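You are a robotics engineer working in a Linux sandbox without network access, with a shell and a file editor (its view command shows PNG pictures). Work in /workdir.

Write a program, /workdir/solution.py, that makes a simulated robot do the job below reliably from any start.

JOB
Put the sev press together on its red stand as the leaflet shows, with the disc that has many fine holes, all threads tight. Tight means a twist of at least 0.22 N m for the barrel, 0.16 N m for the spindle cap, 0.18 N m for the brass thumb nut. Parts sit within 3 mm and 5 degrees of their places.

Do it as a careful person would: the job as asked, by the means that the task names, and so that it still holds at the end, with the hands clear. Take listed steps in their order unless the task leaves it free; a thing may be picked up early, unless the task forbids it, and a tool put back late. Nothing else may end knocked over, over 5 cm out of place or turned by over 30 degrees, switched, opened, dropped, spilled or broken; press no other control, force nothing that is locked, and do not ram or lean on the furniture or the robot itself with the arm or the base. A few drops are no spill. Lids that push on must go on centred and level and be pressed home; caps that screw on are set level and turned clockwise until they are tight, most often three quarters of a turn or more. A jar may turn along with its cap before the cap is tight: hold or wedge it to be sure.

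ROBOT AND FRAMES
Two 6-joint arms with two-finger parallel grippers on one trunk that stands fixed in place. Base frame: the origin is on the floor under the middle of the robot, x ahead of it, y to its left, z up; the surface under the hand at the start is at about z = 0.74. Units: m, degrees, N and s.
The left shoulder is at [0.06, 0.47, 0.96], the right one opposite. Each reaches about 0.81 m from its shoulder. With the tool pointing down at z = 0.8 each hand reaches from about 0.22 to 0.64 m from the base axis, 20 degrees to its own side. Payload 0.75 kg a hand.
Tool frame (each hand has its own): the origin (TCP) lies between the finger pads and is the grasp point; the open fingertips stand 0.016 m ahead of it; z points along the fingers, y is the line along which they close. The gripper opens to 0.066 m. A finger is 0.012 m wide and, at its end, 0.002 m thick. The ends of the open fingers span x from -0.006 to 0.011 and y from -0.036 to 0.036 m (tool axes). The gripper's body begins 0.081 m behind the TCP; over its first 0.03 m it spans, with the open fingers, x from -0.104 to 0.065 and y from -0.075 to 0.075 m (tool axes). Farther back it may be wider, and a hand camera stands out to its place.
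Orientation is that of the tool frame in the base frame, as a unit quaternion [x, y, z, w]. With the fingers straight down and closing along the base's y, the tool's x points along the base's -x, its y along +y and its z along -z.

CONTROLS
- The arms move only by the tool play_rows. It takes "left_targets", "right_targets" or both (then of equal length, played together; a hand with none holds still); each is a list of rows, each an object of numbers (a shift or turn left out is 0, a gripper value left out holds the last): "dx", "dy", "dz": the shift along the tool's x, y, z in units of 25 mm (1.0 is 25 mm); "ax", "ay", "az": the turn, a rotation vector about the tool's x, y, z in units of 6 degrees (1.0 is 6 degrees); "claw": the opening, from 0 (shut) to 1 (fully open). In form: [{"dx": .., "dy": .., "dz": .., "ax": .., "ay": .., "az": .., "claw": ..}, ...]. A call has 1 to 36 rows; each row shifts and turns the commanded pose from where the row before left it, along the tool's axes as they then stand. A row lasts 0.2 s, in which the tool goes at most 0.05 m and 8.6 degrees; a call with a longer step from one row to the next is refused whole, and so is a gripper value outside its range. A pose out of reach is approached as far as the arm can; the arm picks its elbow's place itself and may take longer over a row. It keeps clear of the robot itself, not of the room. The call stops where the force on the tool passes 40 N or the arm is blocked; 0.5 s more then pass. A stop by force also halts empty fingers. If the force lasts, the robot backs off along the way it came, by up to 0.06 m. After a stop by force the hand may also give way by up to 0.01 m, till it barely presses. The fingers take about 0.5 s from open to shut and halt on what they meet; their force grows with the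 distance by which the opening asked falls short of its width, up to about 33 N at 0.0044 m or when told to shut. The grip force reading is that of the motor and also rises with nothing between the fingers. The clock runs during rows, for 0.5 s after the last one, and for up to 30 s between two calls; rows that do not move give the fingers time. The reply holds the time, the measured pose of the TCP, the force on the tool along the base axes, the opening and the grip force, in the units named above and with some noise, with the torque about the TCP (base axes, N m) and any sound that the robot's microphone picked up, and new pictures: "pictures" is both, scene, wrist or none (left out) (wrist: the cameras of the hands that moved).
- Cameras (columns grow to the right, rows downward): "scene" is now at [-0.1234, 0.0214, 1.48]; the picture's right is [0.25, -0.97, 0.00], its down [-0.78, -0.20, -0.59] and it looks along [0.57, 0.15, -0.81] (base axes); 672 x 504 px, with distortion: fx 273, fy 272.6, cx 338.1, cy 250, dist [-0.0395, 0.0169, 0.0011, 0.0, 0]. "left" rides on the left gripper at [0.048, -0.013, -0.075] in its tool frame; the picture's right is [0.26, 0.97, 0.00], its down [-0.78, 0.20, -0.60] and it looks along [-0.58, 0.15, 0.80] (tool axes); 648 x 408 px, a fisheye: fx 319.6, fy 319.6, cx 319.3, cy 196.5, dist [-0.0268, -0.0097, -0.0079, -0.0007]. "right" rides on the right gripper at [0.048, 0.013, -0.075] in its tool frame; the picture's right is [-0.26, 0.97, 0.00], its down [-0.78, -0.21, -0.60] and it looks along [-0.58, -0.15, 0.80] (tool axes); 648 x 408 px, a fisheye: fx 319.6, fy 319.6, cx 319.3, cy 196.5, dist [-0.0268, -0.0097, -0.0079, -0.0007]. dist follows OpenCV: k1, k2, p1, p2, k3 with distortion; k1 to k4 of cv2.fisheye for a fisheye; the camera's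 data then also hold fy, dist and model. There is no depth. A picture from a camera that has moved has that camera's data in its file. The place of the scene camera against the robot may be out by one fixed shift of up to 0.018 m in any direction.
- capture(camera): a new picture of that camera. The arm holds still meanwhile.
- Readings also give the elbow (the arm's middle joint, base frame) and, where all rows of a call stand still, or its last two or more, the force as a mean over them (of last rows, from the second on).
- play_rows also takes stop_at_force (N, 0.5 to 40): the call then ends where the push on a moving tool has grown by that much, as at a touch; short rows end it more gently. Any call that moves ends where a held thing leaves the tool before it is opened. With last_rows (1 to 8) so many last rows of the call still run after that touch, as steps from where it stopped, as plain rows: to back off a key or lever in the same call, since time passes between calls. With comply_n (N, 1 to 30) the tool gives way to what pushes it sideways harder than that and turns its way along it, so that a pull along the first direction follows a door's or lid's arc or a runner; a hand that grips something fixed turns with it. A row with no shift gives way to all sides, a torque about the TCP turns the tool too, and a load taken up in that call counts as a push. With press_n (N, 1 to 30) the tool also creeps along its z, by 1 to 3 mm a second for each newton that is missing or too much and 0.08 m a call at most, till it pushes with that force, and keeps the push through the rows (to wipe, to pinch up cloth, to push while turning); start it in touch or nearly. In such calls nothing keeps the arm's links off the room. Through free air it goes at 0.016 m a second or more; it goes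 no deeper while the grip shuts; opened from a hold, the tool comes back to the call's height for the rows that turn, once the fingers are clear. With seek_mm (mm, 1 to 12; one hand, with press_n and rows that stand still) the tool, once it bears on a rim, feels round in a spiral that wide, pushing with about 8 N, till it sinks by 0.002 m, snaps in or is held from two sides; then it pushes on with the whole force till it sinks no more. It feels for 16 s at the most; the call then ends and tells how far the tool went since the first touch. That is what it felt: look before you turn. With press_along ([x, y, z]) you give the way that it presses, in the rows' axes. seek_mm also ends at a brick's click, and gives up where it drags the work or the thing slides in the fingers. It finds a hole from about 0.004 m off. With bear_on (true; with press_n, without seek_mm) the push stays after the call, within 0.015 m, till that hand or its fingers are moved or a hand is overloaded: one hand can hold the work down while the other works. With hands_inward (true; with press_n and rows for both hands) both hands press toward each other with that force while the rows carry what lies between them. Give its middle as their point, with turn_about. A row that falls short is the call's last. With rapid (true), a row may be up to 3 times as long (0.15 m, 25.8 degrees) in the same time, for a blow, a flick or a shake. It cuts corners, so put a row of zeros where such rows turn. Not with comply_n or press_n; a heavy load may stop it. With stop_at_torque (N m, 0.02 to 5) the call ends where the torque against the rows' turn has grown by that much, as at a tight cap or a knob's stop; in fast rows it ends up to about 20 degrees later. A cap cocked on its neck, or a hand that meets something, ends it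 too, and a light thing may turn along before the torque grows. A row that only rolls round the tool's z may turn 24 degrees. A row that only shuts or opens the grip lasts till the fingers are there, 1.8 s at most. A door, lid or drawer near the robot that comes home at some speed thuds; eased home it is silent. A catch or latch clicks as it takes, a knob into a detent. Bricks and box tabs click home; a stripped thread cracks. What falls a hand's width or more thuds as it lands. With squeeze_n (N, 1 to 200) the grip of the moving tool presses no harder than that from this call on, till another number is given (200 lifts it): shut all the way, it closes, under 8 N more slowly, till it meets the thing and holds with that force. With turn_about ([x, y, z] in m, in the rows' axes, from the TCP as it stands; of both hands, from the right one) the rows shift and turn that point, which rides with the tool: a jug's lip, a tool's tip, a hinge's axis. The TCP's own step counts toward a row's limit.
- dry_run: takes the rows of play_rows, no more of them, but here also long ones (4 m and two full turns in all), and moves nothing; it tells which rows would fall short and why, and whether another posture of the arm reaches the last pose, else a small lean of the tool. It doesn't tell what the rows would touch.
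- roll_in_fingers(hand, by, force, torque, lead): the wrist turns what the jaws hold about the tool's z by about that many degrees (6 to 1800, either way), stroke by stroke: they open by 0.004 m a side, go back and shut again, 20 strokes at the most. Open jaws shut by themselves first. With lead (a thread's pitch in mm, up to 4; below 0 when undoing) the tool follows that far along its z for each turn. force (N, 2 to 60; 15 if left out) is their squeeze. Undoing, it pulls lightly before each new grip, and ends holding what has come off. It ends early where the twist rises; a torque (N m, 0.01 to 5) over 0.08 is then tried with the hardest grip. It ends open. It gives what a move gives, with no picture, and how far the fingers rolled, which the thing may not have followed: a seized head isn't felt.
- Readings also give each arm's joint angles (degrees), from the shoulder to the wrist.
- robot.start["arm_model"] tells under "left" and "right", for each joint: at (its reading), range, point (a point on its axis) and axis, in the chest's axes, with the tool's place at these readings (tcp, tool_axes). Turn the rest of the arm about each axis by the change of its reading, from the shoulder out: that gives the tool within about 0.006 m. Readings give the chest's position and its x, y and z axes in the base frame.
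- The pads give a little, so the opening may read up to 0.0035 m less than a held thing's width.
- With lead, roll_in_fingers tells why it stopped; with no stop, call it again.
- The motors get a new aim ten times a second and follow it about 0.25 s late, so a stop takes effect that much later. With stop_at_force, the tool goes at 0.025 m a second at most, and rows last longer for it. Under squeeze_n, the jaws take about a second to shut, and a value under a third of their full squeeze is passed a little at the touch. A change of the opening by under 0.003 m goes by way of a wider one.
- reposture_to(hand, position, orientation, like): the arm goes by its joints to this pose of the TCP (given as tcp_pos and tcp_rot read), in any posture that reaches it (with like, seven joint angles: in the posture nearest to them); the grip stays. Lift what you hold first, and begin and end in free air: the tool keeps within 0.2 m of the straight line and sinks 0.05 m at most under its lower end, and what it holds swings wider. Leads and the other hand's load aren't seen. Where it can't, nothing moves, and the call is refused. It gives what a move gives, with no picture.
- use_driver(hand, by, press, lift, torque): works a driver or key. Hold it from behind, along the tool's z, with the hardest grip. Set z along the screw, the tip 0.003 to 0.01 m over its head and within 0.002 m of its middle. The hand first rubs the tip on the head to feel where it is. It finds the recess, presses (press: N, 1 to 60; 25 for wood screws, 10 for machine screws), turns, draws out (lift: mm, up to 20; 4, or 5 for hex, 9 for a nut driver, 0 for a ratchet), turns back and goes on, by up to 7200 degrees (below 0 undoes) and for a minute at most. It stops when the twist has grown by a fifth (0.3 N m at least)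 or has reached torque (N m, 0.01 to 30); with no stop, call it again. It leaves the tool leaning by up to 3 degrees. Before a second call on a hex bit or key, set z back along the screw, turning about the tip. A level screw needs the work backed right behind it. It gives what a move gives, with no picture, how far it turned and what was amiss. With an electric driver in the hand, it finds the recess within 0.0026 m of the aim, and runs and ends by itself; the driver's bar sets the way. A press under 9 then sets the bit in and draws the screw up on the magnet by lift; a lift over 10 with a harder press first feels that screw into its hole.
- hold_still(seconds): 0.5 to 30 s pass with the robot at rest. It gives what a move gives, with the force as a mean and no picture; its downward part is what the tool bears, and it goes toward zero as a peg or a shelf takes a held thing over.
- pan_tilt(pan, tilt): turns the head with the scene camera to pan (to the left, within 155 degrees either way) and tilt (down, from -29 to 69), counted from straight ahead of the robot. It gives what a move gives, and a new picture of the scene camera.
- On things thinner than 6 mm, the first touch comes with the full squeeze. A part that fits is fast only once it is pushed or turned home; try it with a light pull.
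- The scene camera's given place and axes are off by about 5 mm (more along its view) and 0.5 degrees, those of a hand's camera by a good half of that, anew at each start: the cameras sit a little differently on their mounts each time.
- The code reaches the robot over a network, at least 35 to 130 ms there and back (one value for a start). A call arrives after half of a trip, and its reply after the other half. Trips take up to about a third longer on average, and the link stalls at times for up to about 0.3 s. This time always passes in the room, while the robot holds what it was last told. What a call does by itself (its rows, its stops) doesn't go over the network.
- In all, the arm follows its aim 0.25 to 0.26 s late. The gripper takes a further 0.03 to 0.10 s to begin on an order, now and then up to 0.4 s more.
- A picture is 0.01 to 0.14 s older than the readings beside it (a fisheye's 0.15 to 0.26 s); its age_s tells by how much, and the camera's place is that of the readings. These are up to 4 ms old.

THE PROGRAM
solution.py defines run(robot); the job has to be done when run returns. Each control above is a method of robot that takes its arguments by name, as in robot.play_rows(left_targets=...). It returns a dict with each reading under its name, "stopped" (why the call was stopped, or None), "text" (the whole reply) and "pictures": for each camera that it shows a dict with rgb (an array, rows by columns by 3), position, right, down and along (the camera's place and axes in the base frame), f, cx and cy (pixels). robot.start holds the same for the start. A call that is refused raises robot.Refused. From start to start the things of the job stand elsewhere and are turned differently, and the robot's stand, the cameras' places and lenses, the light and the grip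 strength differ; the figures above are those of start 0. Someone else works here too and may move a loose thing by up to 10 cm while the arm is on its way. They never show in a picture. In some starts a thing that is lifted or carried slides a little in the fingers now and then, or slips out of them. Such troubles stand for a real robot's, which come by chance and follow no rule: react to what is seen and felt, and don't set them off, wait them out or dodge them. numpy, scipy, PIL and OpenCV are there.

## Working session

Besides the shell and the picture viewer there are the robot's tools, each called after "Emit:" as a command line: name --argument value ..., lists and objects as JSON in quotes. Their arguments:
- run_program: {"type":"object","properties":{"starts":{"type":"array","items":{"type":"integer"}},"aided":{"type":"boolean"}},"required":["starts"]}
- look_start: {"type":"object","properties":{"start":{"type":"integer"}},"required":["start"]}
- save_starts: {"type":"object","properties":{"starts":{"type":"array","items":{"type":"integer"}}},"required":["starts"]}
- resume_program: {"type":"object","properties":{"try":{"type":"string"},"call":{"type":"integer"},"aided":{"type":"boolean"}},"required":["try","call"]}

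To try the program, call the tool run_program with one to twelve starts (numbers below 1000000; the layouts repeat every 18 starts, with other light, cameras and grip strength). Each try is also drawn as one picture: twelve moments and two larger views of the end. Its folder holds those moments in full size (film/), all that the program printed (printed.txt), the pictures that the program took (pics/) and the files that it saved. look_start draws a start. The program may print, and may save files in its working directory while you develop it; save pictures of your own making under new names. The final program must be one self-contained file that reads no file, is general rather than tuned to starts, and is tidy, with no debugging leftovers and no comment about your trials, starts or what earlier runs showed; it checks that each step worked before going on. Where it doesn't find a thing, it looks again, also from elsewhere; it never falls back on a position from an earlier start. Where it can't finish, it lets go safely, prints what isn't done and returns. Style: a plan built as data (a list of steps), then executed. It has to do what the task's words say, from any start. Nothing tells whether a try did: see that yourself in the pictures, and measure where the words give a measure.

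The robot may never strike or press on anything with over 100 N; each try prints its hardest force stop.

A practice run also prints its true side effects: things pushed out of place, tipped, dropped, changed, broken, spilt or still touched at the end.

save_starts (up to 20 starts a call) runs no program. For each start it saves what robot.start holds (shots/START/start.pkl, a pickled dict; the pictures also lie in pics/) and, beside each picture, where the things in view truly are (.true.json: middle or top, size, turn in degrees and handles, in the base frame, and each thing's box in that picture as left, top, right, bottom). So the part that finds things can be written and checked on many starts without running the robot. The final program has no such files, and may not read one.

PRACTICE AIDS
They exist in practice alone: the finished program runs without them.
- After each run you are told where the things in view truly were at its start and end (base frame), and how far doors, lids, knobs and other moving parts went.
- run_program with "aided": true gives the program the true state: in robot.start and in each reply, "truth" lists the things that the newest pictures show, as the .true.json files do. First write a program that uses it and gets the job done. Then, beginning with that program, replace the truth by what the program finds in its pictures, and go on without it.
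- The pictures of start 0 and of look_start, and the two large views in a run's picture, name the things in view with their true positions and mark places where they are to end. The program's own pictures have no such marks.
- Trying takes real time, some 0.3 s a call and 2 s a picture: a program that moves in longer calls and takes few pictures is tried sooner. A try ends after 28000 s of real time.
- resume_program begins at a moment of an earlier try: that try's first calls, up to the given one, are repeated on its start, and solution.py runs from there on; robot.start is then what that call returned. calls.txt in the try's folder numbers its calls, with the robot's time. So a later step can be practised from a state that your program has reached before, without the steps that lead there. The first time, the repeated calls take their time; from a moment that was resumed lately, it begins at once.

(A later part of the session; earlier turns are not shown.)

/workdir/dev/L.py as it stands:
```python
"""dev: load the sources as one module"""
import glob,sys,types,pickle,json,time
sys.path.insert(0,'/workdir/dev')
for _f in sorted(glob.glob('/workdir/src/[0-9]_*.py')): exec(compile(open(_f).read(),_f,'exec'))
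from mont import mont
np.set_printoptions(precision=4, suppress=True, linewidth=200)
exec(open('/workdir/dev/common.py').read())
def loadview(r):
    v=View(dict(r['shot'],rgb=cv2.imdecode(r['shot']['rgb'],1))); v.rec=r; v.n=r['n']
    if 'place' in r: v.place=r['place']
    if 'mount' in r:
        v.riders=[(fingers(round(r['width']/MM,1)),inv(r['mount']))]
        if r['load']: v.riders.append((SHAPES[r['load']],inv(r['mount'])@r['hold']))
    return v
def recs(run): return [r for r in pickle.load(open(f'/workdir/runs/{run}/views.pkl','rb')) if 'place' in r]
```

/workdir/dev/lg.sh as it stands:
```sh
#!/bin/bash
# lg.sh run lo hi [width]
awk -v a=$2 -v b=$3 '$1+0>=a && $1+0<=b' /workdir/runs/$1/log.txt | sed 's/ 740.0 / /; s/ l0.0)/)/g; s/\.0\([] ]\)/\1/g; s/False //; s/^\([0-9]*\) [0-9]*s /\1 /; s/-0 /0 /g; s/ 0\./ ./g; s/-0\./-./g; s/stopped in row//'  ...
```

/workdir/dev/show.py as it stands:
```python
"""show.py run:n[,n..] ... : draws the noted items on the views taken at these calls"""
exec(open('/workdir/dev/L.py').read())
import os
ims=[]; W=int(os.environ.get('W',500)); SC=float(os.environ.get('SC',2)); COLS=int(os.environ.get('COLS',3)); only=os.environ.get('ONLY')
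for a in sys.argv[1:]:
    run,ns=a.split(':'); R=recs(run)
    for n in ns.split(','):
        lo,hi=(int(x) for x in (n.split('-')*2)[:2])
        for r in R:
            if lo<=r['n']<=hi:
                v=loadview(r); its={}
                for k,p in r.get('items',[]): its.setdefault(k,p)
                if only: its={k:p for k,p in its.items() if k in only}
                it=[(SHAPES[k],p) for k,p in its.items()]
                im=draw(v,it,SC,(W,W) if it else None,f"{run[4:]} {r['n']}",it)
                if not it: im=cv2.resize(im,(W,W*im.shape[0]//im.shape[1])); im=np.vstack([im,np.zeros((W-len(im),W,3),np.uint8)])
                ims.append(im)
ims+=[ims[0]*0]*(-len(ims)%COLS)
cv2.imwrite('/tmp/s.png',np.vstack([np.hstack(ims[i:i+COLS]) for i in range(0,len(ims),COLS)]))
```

```bash
cd /workdir; export OPENBLAS_NUM_THREADS=1; bash dev/lg.sh 025_start118 440 680 140 | grep -v " press "; W=400 COLS=3 python3 dev/show.py 025_start118:478,480,498,500,513,515
```

```text
447 MOVED cap [7.2 5.3 -.5 | 0 0 -8.2]
447 seek piston 2 1 .73/33 (-196.4 8.4 4.3 y-82.6) true (-196.3 2.5 4 y-61 t0)
447 PICK left piston tilt (-20, 0) eff .20 open 28 (423.7 -.4 744 y3.2)
449 confirm piston .76 [0.1 -.4 -.2 | 0 0 -.7]
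451 confirm piston .78 [0.4 -.5 .3 | 0 0 2.1]
461 advance left 1.8 [-.3 -.9 2.1 | -.1 -.2 -.3] P 4.4 
465 inhand piston [0 0 0 | 0 0 -.5] .73 (-195.1 6.9 30.5 y-80.8 l0.3) true (-194.2 1.7 30 y-61 t0) w .0124
466   stopped:  17 (left hand): the held thing left the tool; the commanded pose is now the measured one
466   + heard thud
466 PRINT Trouble: the left arm was stopped on its way:  17 (left hand): the held thing left the tool; the commanded pose is now the measure
476 MEASURE piston .39/15 (-1.3 -2.9 74 y-85.1 l4.0) true (-48.1 8 66 y-129 t180)
480 seek piston 2 1 .62/7 (14.7 7.1 100.4 y-72.7 l117.4) true (-48.1 8 66 y-129 t180)
480 PRINT Trouble: the piston lies where no hand can move it from; trying again.
490 MEASURE piston .31/11 (0 -1.2 72 y-72.5) true (-48.1 8 66 y-129 t180)
494 seek piston 2 1 .42/1 (-2.1 11.2 98.4 y-39.9 l134.2) true (-48.1 8 66 y-129 t180)
494 seek piston 2 9 .74/17 (-48.6 7.8 88.1 y-41.1 l121.0) true (-48.1 8 66 y-129 t180)
498 seek piston 2 1 .62/17 (-54 -4.5 66 y-89.9) true (-48.1 8 66 y-129 t180)
498 PICK left piston tilt (-10, 0) eff .25 open 28 (446.2 141.5 805.7 y-4.8)
500 PRINT Trouble: the piston is no longer where it was; trying again.
511 MEASURE piston .48/15 (-.5 -3 74.4 y-90 l4.5) true (-48.1 8 66 y-129 t180)
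515 seek piston 2 1 .69/4 (9.2 4.5 97.1 y-36.8 l121.5) true (-48.1 8 66 y-129 t180)
515 PRINT Trouble: the piston lies where no hand can move it from; trying again.
525 MEASURE piston .26/12 (0.2 -.6 72 y-36.7) true (-48.1 8 66 y-129 t180)
529 seek piston 2 1 .41/1 (-.5 11 94.3 y23.1 l121.0) true (-48.1 8 66 y-129 t180)
529 seek piston 2 9 .62/4 (-182.7 73 4.3 y-85.1) true (-48.1 8 66 y-129 t180)
533 seek piston 2 1 .48/8 (-212.2 58.7 4.6 y-85.1) true (-48.1 8 66 y-129 t180)
533 seek piston 2 9 .44/4 (-212.7 59.2 4.5 y-88.9) true (-48.1 8 66 y-129 t180)
557 MOVED cap [-7.8 -2.6 -.7 | 0 0 -1.6]
557 seek piston 11 36 .43/4 (-209.2 58.4 16.5 y-85.1) true (-48.1 8 66 y-129 t180)
557 seek piston 11 36 .57/7 (-3 211.9 22.5 y-33.7 l121.0) true (-48.1 8 66 y-129 t180)
579 seek piston 10 36 .42/2 (125.6 116.1 4.5 y-85.1) true (-48.1 8 66 y-129 t180)
579 seek piston 10 36 .55/15 (134.9 136 26.7 y-176.9 l111.1) true (-48.1 8 66 y-129 t180)
579 SURVEY [] stand[0 0 0  leaflet[5.1 -2.9 .2  green tray[0.9 0 .4  grey tray[-6.7 1.5 .2  spare disc[11 156.9 -.2  other spare disc[-3.9 -
579 MARK cal
583 seek piston 2 1 .41/2 (152.6 139.1 22.8 y-177.1 l121.0) true (-48.1 8 66 y-129 t180)
583 seek piston 2 9 .41/2 (128.9 109.2 3.6 y-83.7 l7.3) true (-48.1 8 66 y-129 t180)
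607 seek piston 11 36 .48/3 (-18.8 210.9 .4 y-85.2) true (-48.1 8 66 y-129 t180)
607 seek piston 11 36 .68/10 (-4.1 207.4 22.6 y-133.1 l121.0) true (-48.1 8 66 y-129 t180)
607 SURVEY [] stand[0 0 0  leaflet[5.1 -2.9 .2  green tray[2 2.8 .4  grey tray[-6.3 1.6 .2  spare disc[11.1 156.9 -.2  other spare disc[-3.5
607 MARK cal
611 seek piston 2 1 .30/-8 (-21.3 220 22.8 y-148 l121.0) true (-48.1 8 66 y-129 t180)
611 seek piston 2 9 .51/5 (126.1 114.9 4.2 y-85.3) true (-48.1 8 66 y-129 t180)
611 PRINT Trouble: the piston is not to be found; trying again.
621 seek piston 2 1 .35/-5 (115.8 121 26.6 y91.6 l121.0) true (-48.1 8 66 y-129 t180)
621 seek piston 2 9 .52/2 (96.4 280.8 .2 y-84.9) true (-48.1 8 66 y-129 t180)
625 seek piston 2 1 .16/-20 (84.7 248.5 22.6 y94.7 l121.0) true (-48.1 8 66 y-129 t180)
625 seek piston 2 9 .46/5 (126.7 113.7 4.2 y-84.5) true (-48.1 8 66 y-129 t180)
650 seek piston 11 36 .45/2 (-18.8 211.3 .3 y-84.7) true (-48.1 8 66 y-129 t180)
650 seek piston 11 36 .67/10 (-4.1 207.5 22.5 y-133.9 l121.0) true (-48.1 8 66 y-129 t180)
650 SURVEY [] stand[0 0 0  leaflet[4.8 -2.5 .2  green tray[1.1 2.9 .4  grey tray[-6.1 1.7 .2  spare disc[10.2 156.8 -.2  other spare disc[-4
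650 MARK cal
654 seek piston 2 1 .39/0 (-24.5 215.3 22.8 y-160.6 l121.0) true (-48.1 8 66 y-129 t180)
654 seek piston 2 9 .60/8 (-168.5 83.7 12.6 y-84.4 l11.6) true (-48.1 8 66 y-129 t180)
658 seek piston 2 1 .41/2 (-178.3 81.5 4.2 y-85.2) true (-48.1 8 66 y-129 t180)
658 seek piston 2 9 .68/7 (-48.1 9 88.2 y8.3 l121.0) true (-48.1 8 66 y-129 t180)
658 PRINT Trouble: the piston is not to be found; trying again.
668 MEASURE piston .34/12 (1.1 -.5 72 y8.2) true (-48.1 8 66 y-129 t180)
672 seek piston 2 1 .46/1 (12.3 6.8 94.4 y-65.4 l121.0) true (-48.1 8 66 y-129 t180)
672 seek piston 2 9 .78/19 (-48.2 7.9 88.1 y-40.2 l121.0) true (-48.1 8 66 y-129 t180)
676 seek piston 2 1 .66/20 (-48.6 9.6 88.2 y5.9 l121.0) true (-48.1 8 66 y-129 t180)
676 PICK left piston tilt (-20, 0) eff 5.02 open 19 (432.7 147.8 827.9 y90.9 l121.0)
679 PRINT Trouble: the piston is no longer where it was; trying again.
679 FINAL pan(0.5 -.6 8 y0 t0) ring(1 .1 66 y60 t0) disc(1 .1 70 y143 t0) barrel(1 .1 72 y27 t0) piston(-48.1 8 66 y-129 t180) cap(-237.1 -9
679 CPU {'travel': 14, 'calibrate': 16, 'put_down': 0, 'review': 31, 'seek': 156, 'survey': 105, 'close_views': 10, 'find_press': 40, 'way_i
679 Traceback (most recent call last):
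679 END cpu 359 real 1912 {'play_rows': [474.0, 1063], 'pan_tilt': [1.0, 2], 'capture': [204.0, 257]}
```

View /tmp/s.png

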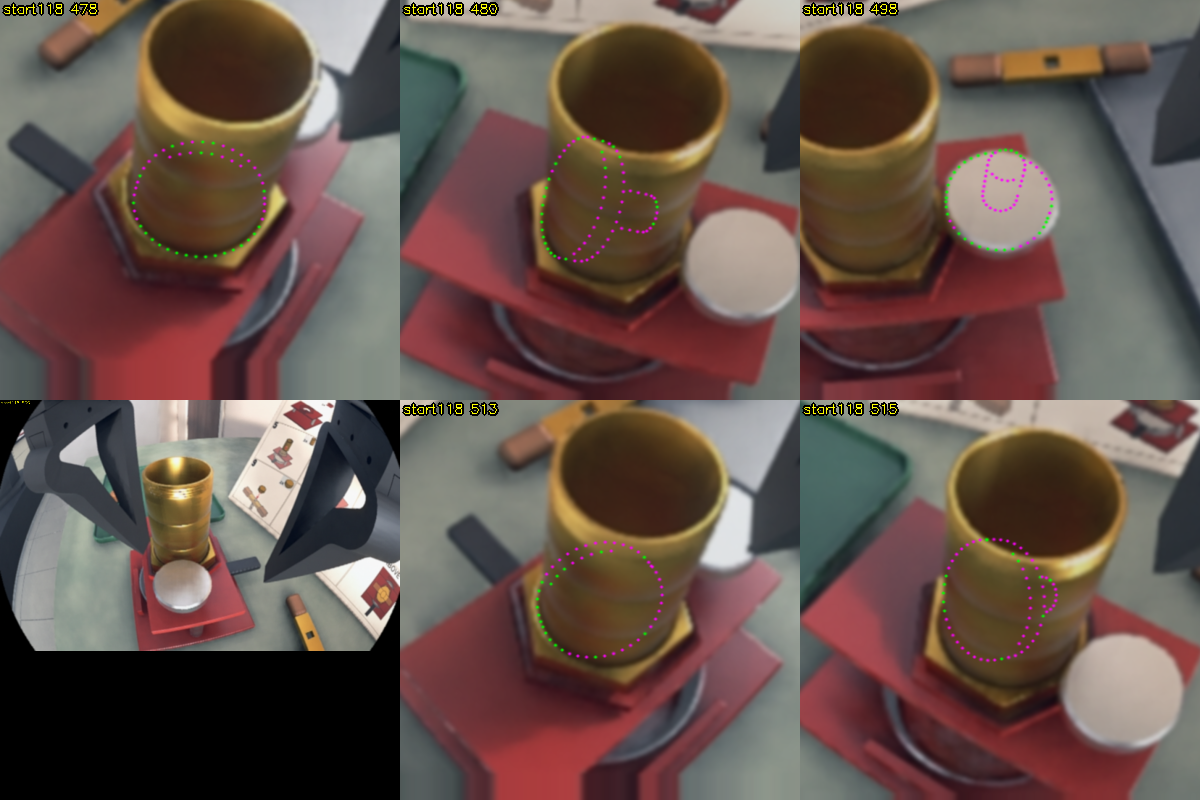

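```bash
cd /workdir; ls; wc -l src/*; ls runs | tail -12
```

```text
build.py
dev
pics
runs
shots
solution.py
src
src_018
src_020
src_021
src_024
src_025
start0
tab.py
   236 src/1_shapes.py
   291 src/2_vision.py
   234 src/3_arm.py
   231 src/4_cell.py
   258 src/5_finding.py
   346 src/6_handling.py
   434 src/7_mounting.py
    48 src/8_plan.py
  2078 total
025_start103
025_start110
025_start111
025_start112
025_start118
025_start119
025_start120
025_start125
fake12
fake2
fake4
fake5
```

```bash
cd /workdir; cat src/1_shapes.py src/5_finding.py
```

```text
"""Puts the sev press together on its red stand, in the order of the leaflet.

Things are found by fitting the edges of their known shapes to the pictures.
Poses are 4 x 4 matrices; shapes are written in millimetres, all else is in metres.
"""
from collections import defaultdict
from collections.abc import Callable
from contextlib import suppress
from copy import copy
from dataclasses import dataclass
from functools import lru_cache
from itertools import cycle, product, takewhile

import cv2
import numpy as np
from numpy.linalg import inv, norm
from scipy.spatial import ConvexHull
from scipy.spatial.transform import Rotation

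MM = 0.001
DEG = np.pi / 180
TABLE = 0.74
X, Y, Z = np.eye(3)


# ---------------------------------------------------------------- poses

def frame(rotation, position):
    pose = np.eye(4)
    pose[:3, :3], pose[:3, 3] = rotation, position
    return pose


def shift(x=0.0, y=0.0, z=0.0):
    return frame(np.eye(3), (x, y, z))


def turn(axis, degrees):
    return frame(cv2.Rodrigues(axis * (degrees * DEG))[0], 0)


def nudged(pose, step):
    """The pose shifted by step[:3] and turned about its own origin by the rotation vector step[3:]."""
    return frame(cv2.Rodrigues(step[3:])[0] @ pose[:3, :3], pose[:3, 3] + step[:3])


def spun(pose, degrees):
    """The pose turned about the plumb line through its origin."""
    return nudged(pose, np.r_[0, 0, 0, Z * degrees * DEG])


def between(a, b):
    """The step that nudges pose a into pose b."""
    return np.r_[b[:3, 3] - a[:3, 3], Rotation.from_matrix(b[:3, :3] @ a[:3, :3].T).as_rotvec()]


def moved(pose, points):
    return points @ pose[:3, :3].T + pose[:3, 3]


def angle(a, b):
    return np.arctan2(norm(np.cross(a, b)), np.dot(a, b)) / DEG


def heading(vector):
    return np.arctan2(vector[1], vector[0]) / DEG


def lean(pose):
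    return angle(pose[:3, 2], Z)


def on_table(pose):
    return shift(*pose[:2, 3], TABLE) @ turn(Z, heading(pose[:3, 0]))


def wrapped(degrees, period=360):
    return (degrees + period / 2) % period - period / 2


def ramp(value, low, high):
    return np.clip((value - low) / (high - low), 0, 1)


DOWN = turn(Y, 180)


# ---------------------------------------------------------------- shapes

class Solid:
    """A convex body of one stuff, perhaps with a convex hole."""

    def __init__(self, stuff, corners, hole=None):
        self.stuff = stuff
        self.hole = Solid(None, hole) if hole else None
        self.corners = np.array(corners, float) * MM
        hull = ConvexHull(self.corners)
        self.planes = hull.equations[np.unique(hull.equations.round(5), axis=0, return_index=True)[1]]
        face, corner = np.nonzero(hull.neighbors > np.arange(len(hull.simplices))[:, None])
        sides = np.stack([hull.equations[face], hull.equations[hull.neighbors[face, corner]]], 1)
        ends = np.stack([hull.simplices[face, (corner + k) % 3] for k in (1, 2)], 1)
        bend = (sides[:, 0, :3] * sides[:, 1, :3]).sum(1)
        real = bend < 0.9999
        self.sides, self.ends, self.sharp = sides[real], ends[real], bend[real] < 0.8

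    def moved(self, pose):
        return Solid(self.stuff, *((moved(pose, body.corners) / MM).tolist() for body in (self, self.hole) if body))

    def span(self, eye, rays):
        slope = rays @ self.planes[:, :3].T + 1e-15
        reach = -(self.planes[:, :3] @ eye + self.planes[:, 3]) / slope
        return np.where(slope < 0, reach, -np.inf).max(1), np.where(slope > 0, reach, np.inf).min(1)

    def depth(self, eye, rays):
        """How far each ray goes until it meets the body."""
        near, far = self.span(eye, rays)
        if self.hole:
            enters, leaves = self.hole.span(eye, rays)
            near = np.where((enters <= near + 1e-7) & (near < leaves), leaves + 1e-6, near)
        return np.where((near < far) & (near > 0), near, np.inf)

    def distance(self, points):
        outside = (points @ self.planes[:, :3].T + self.planes[:, 3]).max(1)
        if self.hole:
            walls = self.hole.planes[self.hole.planes[:, 2] < 0.99]
            outside = np.maximum(outside, -(points @ walls[:, :3].T + walls[:, 3]).max(1))
        return outside

    def edges(self, eye, gap):
        """Points about gap apart on the creases and the contour, the piece of edge at each, and whether it is a crease."""
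        facing = self.sides[:, :, :3] @ eye + self.sides[:, :, 3] > 0
        shown = self.sharp | ((facing[:, 0] != facing[:, 1]) & (self.stuff is not None))
        ends = self.ends[shown]
        start = self.corners[ends[:, 0]]
        along = self.corners[ends[:, 1]] - start
        count = np.maximum(1, np.round(norm(along, axis=1) / gap)).astype(int)
        edge = np.repeat(np.arange(len(count)), count)
        index = np.arange(count.sum()) - (np.cumsum(count) - count)[edge]
        piece = along[edge] / count[edge, None]
        return start[edge] + piece * (index[:, None] + 0.5), piece, self.sharp[shown][edge]


def lathe(*rings, sides=40, at=(0, 0)):
    """Corners of a turned or many-sided body from (width across flats, height) pairs."""
    around = np.arange(sides) * 2 * np.pi / sides
    scale = 0.5 / np.cos(np.pi / sides)
    return [(at[0] + width * scale * np.cos(a), at[1] + width * scale * np.sin(a), z)
            for width, z in rings for a in around]


def rod(width, low, high, **rest):
    return lathe((width, low), (width, high), **rest)


def box(length, width, low, high, at=(0, 0)):
    return [(at[0] + x * length, at[1] + y * width, z) for x, y, z in product((-.5, .5), (-.5, .5), (low, high))]


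def rounded(length, width, *rings, at=(0, 0)):
    """Corners of a box that has the turned body of the rings at each of its upright edges."""
    return [corner for x, y in product((-.5, .5), repeat=2)
            for corner in lathe(*rings, sides=12, at=(at[0] + x * length, at[1] + y * width))]


def slab(length, width, low, high, radius, at=(0, 0)):
    """Corners of a box with all its edges rounded."""
    cuts = [(2 * radius * np.cos(a) * np.cos(15 * DEG), radius * (1 - np.sin(a))) for a in np.arange(4) * 30 * DEG]
    rings = [(across, z) for across, inset in cuts for z in (low + inset, high - inset)]
    return rounded(length - 2 * radius, width - 2 * radius, *rings, at=at)


def tray(stuff):
    return Solid(stuff, rounded(222, 202, (24, 0), (27, 9.5)), rounded(222, 202, (21, 4), (22, 9.5)))


@lru_cache(maxsize=None)
def fingers(opening_mm):
    blade = [*product((-1, 8.9), (0, 2), [15.6]),
             (23.85, 7.6, -60), (23.85, 35.1, -60), (-28.3, 7.6, -60), (-28.3, 12, -60)]
    knuckle = [(x, y, z) for x, z, y in rod(13.5, 6, 26, sides=20, at=(23.4, -52.7))]
    root = list(product((-16, 26), (7, 27), (-60, -90)))
    return [Solid(stuff, (np.array(corners) + (0, opening_mm / 2, 0)) * (1, side, 1))
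            for side in (-1, 1) for stuff, corners in (("finger", blade), ("finger", knuckle), ("unseen", root))]


DISCS = ("disc", "spare disc", "other spare disc")
SHAPES = {
    "stand": [Solid("red", slab(150, 132, 1.5, 8, 2)), Solid("red", box(144, 80, 60, 66), rod(44, 60, 66)),
              Solid("red", rod(68.5, 66, 72, sides=6), rod(60, 66, 72, sides=6)),
              Solid("red", box(60, 6, 8, 18, at=(0, 55))),
              *(Solid("steel", rod(14, 8, 60, sides=16, at=(x, 0))) for x in (-62, 62))],
    "pan": [Solid("steel", lathe((91, 0), (101, 22)), lathe((89.6, 2.4), (97.6, 22))),
            Solid("dark", box(17.4, 48, 15, 22, at=(0, -74)))],
    "ring": [Solid("brass", rod(58, 4, 16, sides=6), rod(51.5, 4, 16)),
             Solid("brass", rod(58, 0, 4, sides=6), rod(40, 0, 4))],
    **dict.fromkeys(DISCS, [Solid("brass", rod(49, 0, 2))]),
    "barrel": [Solid("brass", rod(49.3, 0, 88), rod(44.5, 0, 88))],
    "piston": [Solid("steel", rod(43.3, 0, 7)), Solid("steel", rod(14, 7, 31.5, sides=20))],
    "cap": [Solid("brass", lathe((58, 0), (58, 15), (21, 16.6))), Solid("brass", rod(21, 16.6, 27, sides=20)),
            Solid("steel", rod(11, 27, 66.5, sides=16)), Solid("steel", rod(17.8, 66.5, 70, sides=20)),
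            Solid("steel", box(7.8, 7.8, 70, 77)), Solid("steel", rod(5, 77, 87, sides=16))],
    "handle": [Solid("brass", box(65.4, 19, 3.2, 10.8), box(9.5, 9.5, 3.2, 10.8)),
               *(Solid("wood", slab(29, 19.5, 0, 14, 4, at=(x, 0))) for x in (-47.3, 47.3))],
    "nut": [Solid("brass", lathe((26, 5), (26, 14), (10, 18), sides=28)),
            Solid("brass", rod(15.4, 0, 5, sides=20), rod(6.6, 0, 5, sides=16)), Solid("dark", rod(6.6, 0.1, 5, sides=16))],
    "tower": [Solid("unseen", rod(58, 66, 215, sides=12)), Solid("unseen", rod(90, 215, 245, sides=12))],
    "leaflet": [Solid("paper", [(x, y, z) for x in (-210, 210) for y, z in ((-96, 0), (40, 265), (-92, 0))])],
    "green tray": [tray("green"), *(Solid("wood", rod(22, 4, 17.5, sides=12, at=(x, -72))) for x in (-78, 0, 78))],
    "grey tray": [tray("grey"), *(Solid("wood", box(8, 40, 4, 16, at=(x, -76))) for x in (-67, -23))],
}
BACK_STOP, PAN_HANDLE, SQUARE = 3, 1, 4  # places of these solids in their shapes


@dataclass(frozen=True)
class Part:
    """How a loose part lies and is handled. Lengths in mm, angles in degrees."""
    pinch: tuple          # where the fingers take it
    width: float          # how wide it is there
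    falls: tuple = ()     # the leans at which it can come to rest when it isn't upright
    closings: tuple = ()  # turns at which the fingers can take it; none if it is round
    alike: int = 0        # turn after which it is the same again; 0 if it is round
    thick: float = 0      # how thick it is, if it is taken by its faces when it stands on edge
    mass: float = 0.1     # kg, at the most
    shows: float = 0.52   # the share of its outline that pictures show at the least


PARTS = {
    **dict.fromkeys(DISCS, Part((0, 0, 2), 49, shows=0.6)),
    "ring": Part((0, 0, 12), 58, (90, 180), tuple(range(0, 360, 60)), 60, 16),
    "barrel": Part((0, 0, 66), 50, (90,), mass=0.26, shows=0.44),
    "cap": Part((0, 0, 9), 58, (110,), mass=0.18),
    "handle": Part((0, 0, 7.5), 19, (90,), (0, 180), 180, 7.6, shows=0.47),
    "pan": Part((0, -66, 17), 17.5, (), (90, 270), 360),
    "piston": Part((0, 0, 26), 14, (121,), shows=0.58),
    "nut": Part((0, 0, 10.8), 26, (43, 90, 180)),
}

# ---------------------------------------------------------------- finding the parts

FIRM, LEVEL, LOOSE = slack(0.5, 0.3, 0.05, 0.2), slack(5, 1.5, 0.1, 15), slack(5, 8, 8, 15)
WIDE = (18, 12, 8, 5, 3, 2)
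SURE, LIKELY = 0.5, 0.36
MANY = 16
POST = 14 * MM
DISC_FACE = grid(0.024, MM / 2).reshape(97, 97, 3)
HANDLE_UNDERSIDE = MM * np.array([(x, y, 3.2 * (abs(x) < 35)) for x, y in product(range(-57, 58), range(-8, 9, 4))])
SURVEY = {"right": [(0.35, -0.03), (0.55, -0.08), (0.45, -0.17), (0.55, -0.3), (0.42, -0.35), (0.33, -0.2)],
          "left": [(0.42, 0.52), (0.35, 0.32), (0.5, 0.32), (0.5, 0.08), (0.33, 0.08)]}
TILES = [np.array([x, y, TABLE]) for x in (0.28, 0.4, 0.52, 0.63) for y in np.arange(-0.36, 0.65, 0.12)]


def middle(name, pose):
    return moved(pose, np.mean(extent(name), axis=0))


def rests(name, leans):
    """The poses in which the part can lie at these leans, with its middle over the origin."""
    for tip in leans:
        pose = turn(X, tip)
        pose = shift(*-middle(name, pose)[:2], -moved(pose, corners(name))[:, 2].min()) @ pose
        period = PARTS[name].alike or (360 if tip % 180 else 1)
        yield from (turn(Z, yaw) @ pose for yaw in range(0, period, 6 if name == "handle" else 15))
    if name in DISCS:
        yield shift(z=POST)


def best_views(views, points, least=0.05):
    rated = sorted(((view.sight(points), view) for view in views), key=lambda pair: -pair[0])
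    return [view for sight, view in rated[:3] if sight > least]


def credit(found):
    """The evidence for a sighting, with the benefit of the doubt for an upright part."""
    return found.evidence + 5 * (lean(found.pose) < 20) - 100 * (found.share < 0.3)


def with_handle(views, pose, within=180):
    """The pan's pose, turned by no more than so many degrees to where its handle shows."""
    useful = best_views(views, moved(pose, part_points("pan")))
    return best_turn(useful, SHAPES["pan"], PAN_HANDLE, pose, sorted(range(-within, within), key=abs))


def dots(view, pose):
    """A map of the small dark dots that the view shows on a disc at this pose."""
    face = sample(view.rgb, view.project(moved(pose, DISC_FACE + 2 * MM * Z))).sum(2)
    dips = (1 - face / cv2.morphologyEx(face + 1, cv2.MORPH_CLOSE, np.ones((11, 11)))) * (norm(DISC_FACE, axis=2) < 0.02)
    return (dips > max(0.04, 0.4 * dips.max())).astype(np.uint8)


def holes(views, pose):
    """How many holes the disc shows in the view that shows most."""
    useful = best_views(views, moved(pose, part_points("disc")))
    return max((cv2.connectedComponents(dots(view, pose))[0] - 1 for view in useful), default=0)


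def plane_of_holes(views, seat):
    """The pose, in this seat or over it, at which two views agree best on where the disc's holes are."""
    def agreement(pose):
        one, other = (cv2.GaussianBlur(255 * dots(view, pose), (0, 0), 1) for view in (views[0], views[-1]))
        return cv2.matchTemplate(one, other[3:-3, 3:-3], cv2.TM_CCOEFF_NORMED).max() + 0.15 * (pose is seat)

    aslant = [seat @ shift(z=rise * MM) @ turn(Z, yaw) @ turn(X, tip)
              for yaw, tip, rise in product(range(0, 360, 15), range(14, 64, 7), (1, 4.5, 8))]
    return max([seat, shift(z=12 * MM) @ seat, *aslant], key=agreement)


class Finder(Cell):
    """Keeps track of where the parts and the press are."""

    def floors(self, points):
        """The height of the table, tray or press under each point."""
        fixed = [(SHAPES[name], pose) for name, pose in self.places.items() if name not in PARTS or name in self.mounted]
        points = points * (1, 1, 0) + TABLE * Z
        eye = points.mean(0) + 8 * Z
        return TABLE + 8 * np.maximum(0, 1 - cast(fixed, eye, points)[0] / norm(points - eye, axis=1))

    def around(self, name, pose):
        """The shapes that may hide some of the named thing."""
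        reach = 0.12 + norm(extent(name)[1][:2])
        return [(SHAPES[other], place) for other, place in self.places.items()
                if other != name and "tray" not in other and norm(between(pose, place)[:2]) < reach]

    def appraise(self, name, views, pose):
        """Fits the thing in each view by itself, since their places don't agree to the millimetre."""
        shape, others = SHAPES[name], self.around(name, pose)
        found = [sighting([view], shape, fit([view], shape, pose, LEVEL, others=others), others)
                 for view in best_views(views, moved(pose, part_points(name)))]
        best = max(found, key=lambda one: one.evidence, default=Sighting(pose))
        return Sighting(best.pose, sum(one.due for one in found), sum(one.seen for one in found))

    def seek(self, name, views, tiles, leans, radius=0.06):
        """The best sighting of the part round the given spots, where no other loose part is known to be."""
        rated, step = [], 5 * MM if radius > 0.03 else 2.5 * MM
        for tile in tiles:
            shifts = grid(radius, step)
            for other in self.places.keys() & PARTS.keys() - {name, *self.mounted}:
                away = norm((tile + shifts - self.places[other][:3, 3])[:, :2], axis=1)
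                shifts = shifts[away > extent(other)[1][1] + extent(name)[1][1] - 8 * MM]
            if "leaflet" in self.places:
                x, y, _ = moved(inv(self.places["leaflet"]), tile + shifts).T
                shifts = shifts[(y < extent("leaflet")[0][1]) | (np.abs(x) > extent("leaflet")[1][0])]
            useful = best_views(views, tile + shifts) if len(shifts) else []
            if useful:
                shifts[:, 2] = self.floors(tile + shifts) - TABLE
                poses = [shift(*tile[:2], TABLE) @ rest for rest in rests(name, leans)]
                rated += peaks(useful, SHAPES[name], poses, shifts, step)
        poses = [pose for tip in leans for pose in likeliest([p for p in rated if abs(lean(p[1]) - tip) < 1], 5)]
        poses += [self.places[name]] if name in self.places else []
        found = sorted((self.appraise(name, views, pose) for pose in poses), key=credit)[-2:]
        if name == "pan":
            found = [self.appraise(name, views, with_handle(views, one.pose)) for one in found]
        if name == "handle":
            found = [self.propped(views, self.propped(views, one)) for one in found]
        best = max(found, key=credit, default=Sighting(np.eye(4)))
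        askew = [rival for one in found if best.share < 0.8 for rival in self.leaning(name, views, one.pose)]
        return max([best, *(rival for rival in askew if rival.share > best.share + 0.07)], key=credit)

    def propped(self, views, found):
        """The handle's sighting, raised and tipped so that it rests on the rails or the rim under it, if it shows so."""
        pose, under = found.pose, moved(found.pose, HANDLE_UNDERSIDE)
        lacking = self.floors(under) - under[:, 2]
        rise, tip = min(((lacking + tip * HANDLE_UNDERSIDE[:, 0]).max(), tip) for tip in np.radians(range(-15, 16)))
        rested = self.appraise("handle", views, nudged(pose, np.r_[rise * Z, tip * pose[:3, 1]]))
        return rested if lean(pose) < 20 and rested.share > found.share - 0.1 else found

    def leaning(self, name, views, pose):
        """Sightings of the part near this pose in which it leans on something."""
        useful = best_views(views, moved(pose, part_points(name)))
        along, across = pose[:3, 0], np.cross(Z, pose[:3, 0])
        tips = (4 * across, 8 * across) if name == "handle" else (12 * along, 12 * across)
        for tip in (0 * Z, *tips, *np.negative(tips)) if len(useful) > 1 else ():
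            start = nudged(pose, np.r_[4 * MM * tip.any() * Z, tip * DEG])
            tilted = fit(useful, SHAPES[name], start, LOOSE, WIDE, self.around(name, pose))
            if name == "handle":  # its flanks are too dark to tell how it is rolled
                tilted = tilted @ turn(X, wrapped(heading(tilted[2, 1:3]), 90))
            if lean(tilted) > (2 if name in ("pan", "handle") else 6):
                yield self.appraise(name, views, tilted)

    def survey(self):
        """Seeks the parts that are missing all over the table, from new sides till all are found."""
        for bearing in (0, 35, -35):
            if PARTS.keys() <= self.places.keys():
                return
            views = []
            for arm in (self.right, self.left):
                views += [self.view_from(arm, np.r_[spot, TABLE], bearing, 25, 0.3, 0) for spot in SURVEY[arm.side]]
            views = [view for view in views if view]
            self.review(views)
            for name in PARTS:
                if name not in self.places:
                    found = self.seek(name, views, TILES, (0,))
                    if found.share < PARTS[name].shows + 0.05:
                        found = max(found, self.seek(name, views, TILES, PARTS[name].falls), key=credit)
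                    if found.share > PARTS[name].shows - (0.12 if bearing else 0.04):
                        self.places[name] = found.pose
            loose = [name for name in DISCS if name in self.places and name not in self.mounted]
            self.places.update(zip(loose, sorted(map(self.places.get, loose), key=lambda pose: -holes(views, pose))))

    def close_views(self, point, slant, distance, arm=None, count=2, screens=()):
        """Pictures of the point from different sides, which change from one time to the next."""
        arm = arm or min(self.arms, key=lambda one: norm(point - one.chain.shoulder) - 0.04 * one.sign)
        views, swerve = [], next(self.swerves)
        for lower, roll, bearing in product((0, 10, 20, -20), (0, 160, -160), (-38, 38, 0, -76, 76)):
            view = self.view_from(arm, point, bearing + swerve, abs(slant + lower), distance, roll, screens)
            views += [view] if view else []
            if len(views) == count:
                break
        return views

    def locate(self, name):
        """Makes sure from close by where and how the part lies; seeks farther if it has gone."""
        leans = (0, *PARTS[name].falls)
        for _ in range(4):
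            self.survey()
            if name not in self.places:
                break
            spot = middle(name, self.places[name])
            distance = 0.15 + norm(extent(name)[1] - extent(name)[0]) / 2
            screens = [other for other in ["stand", *self.mounted] if self.distance(spot[None], [other], 1) > 0.02]
            views = self.close_views(spot, 30, distance, screens=screens)
            self.review(views, [name])
            found = self.seek(name, views, [spot], leans, 0.03)
            enough = PARTS[name].shows - 0.06 * (norm((middle(name, found.pose) - spot)[:2]) < 6 * MM)
            if name == "disc":
                enough = LIKELY if holes(views, found.pose) > MANY else 1
            if found.share > enough:
                self.places[name] = found.pose
                return
            found = self.seek(name, views, spot + grid(0.12, 0.12), leans)
            if found.share > PARTS[name].shows - 0.1 and norm(middle(name, found.pose) - spot) > 5 * MM:
                self.places[name] = found.pose
            else:
                del self.places[name]
        raise Trouble(f"the {name} is not to be found")

    def confirm(self, name, view):
        """Corrects the part's place by a last look from where the hand is about to take it."""
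        pose = self.places[name]
        poses = [spun(pose, yaw) for yaw in (range(-12, 13, 3) if PARTS[name].alike else [0])]
        found = search([view], SHAPES[name], poses, 12 * MM, 1.5 * MM, LEVEL, others=self.around(name, pose))
        if found.share < max(0.31, PARTS[name].shows - 0.16):
            raise Trouble(f"the {name} is no longer where it was")
        self.places[name] = with_handle([view], found.pose, 24) if name == "pan" else found.pose

    def review(self, views, without=()):
        """Follows the things that these views show well, in case they have been moved."""
        for name in self.places.keys() - {"leaflet", *self.mounted, *without}:
            pose = self.places[name]
            useful = best_views(views, moved(pose, part_points(name)), 0.25)
            found = self.appraise(name, useful, pose)
            if useful and found.share < SURE:
                yaws = [*range(-24, 25, 6), *[90] * ("tray" in name)]
                found = search(useful, SHAPES[name], [spun(pose, yaw) for yaw in yaws],
                               0.03 if name in DISCS else 0.11, 5 * MM, LEVEL, others=self.around(name, pose))
                found = self.appraise(name, useful, found.pose)
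                if found.share > SURE + 0.1 and found.evidence > 15:
                    self.put_down(name, found.pose)
            elif useful and name != "stand":
                self.put_down(name, found.pose)

    def put_down(self, name, seen):
        """Notes that the thing has slid and turned to where it is seen, with all that is mounted on it."""
        pose = self.places[name]
        change = nudged(pose, between(pose, seen) * (1, 1, 0, 0, 0, 1)) @ inv(pose)
        for each in [name, *self.mounted] if name == "stand" else [name]:
            self.places[each] = change @ self.places[each]

    def press(self, origin):
        """The shape of the stand with all that is mounted on it, about this origin."""
        return [solid.moved(inv(origin) @ self.places[name]) for name in ["stand", *self.mounted]
                if name not in ("disc", "piston") for solid in SHAPES[name]]

    def find_press(self, views, height, others=(), widely=True):
        """Corrects the place of the press so that it is truest at this height; returns how far it was off."""
        centre = self.places["stand"] @ shift(z=height)
        shape = self.press(centre)
        found = sighting(views, shape, fit(views, shape, centre, FIRM, others=others), others)
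        searches = [(12 * MM, [0]), (0.11, range(-32, 33, 8))] if widely else []
        for radius, yaws in searches:
            if found.share < 0.7:
                poses = [centre @ turn(Z, yaw) for yaw in yaws]
                rival = search(views, shape, poses, radius, radius / 22, slack(5, 0.5, 0.05, 5), others=others)
                if rival.share > max(SURE, found.share + 0.1) and rival.evidence > max(found.evidence, 0) + 20:
                    found = rival
        if found.share > LIKELY:
            self.put_down("stand", found.pose)
        elif widely and found.due > 40:
            raise Trouble("the press is no longer where it was")
        return norm(between(centre, self.places["stand"])[:2])

    def locate_press(self):
        """Looks at the press from two sides with an empty hand."""
        height = max(moved(self.places[name], corners(name))[:, 2].max() for name in ["stand", *self.mounted]) - TABLE
        self.find_press(self.close_views(moved(self.places["stand"], height / 2 * Z), 35, 0.25, self.left), height)
```

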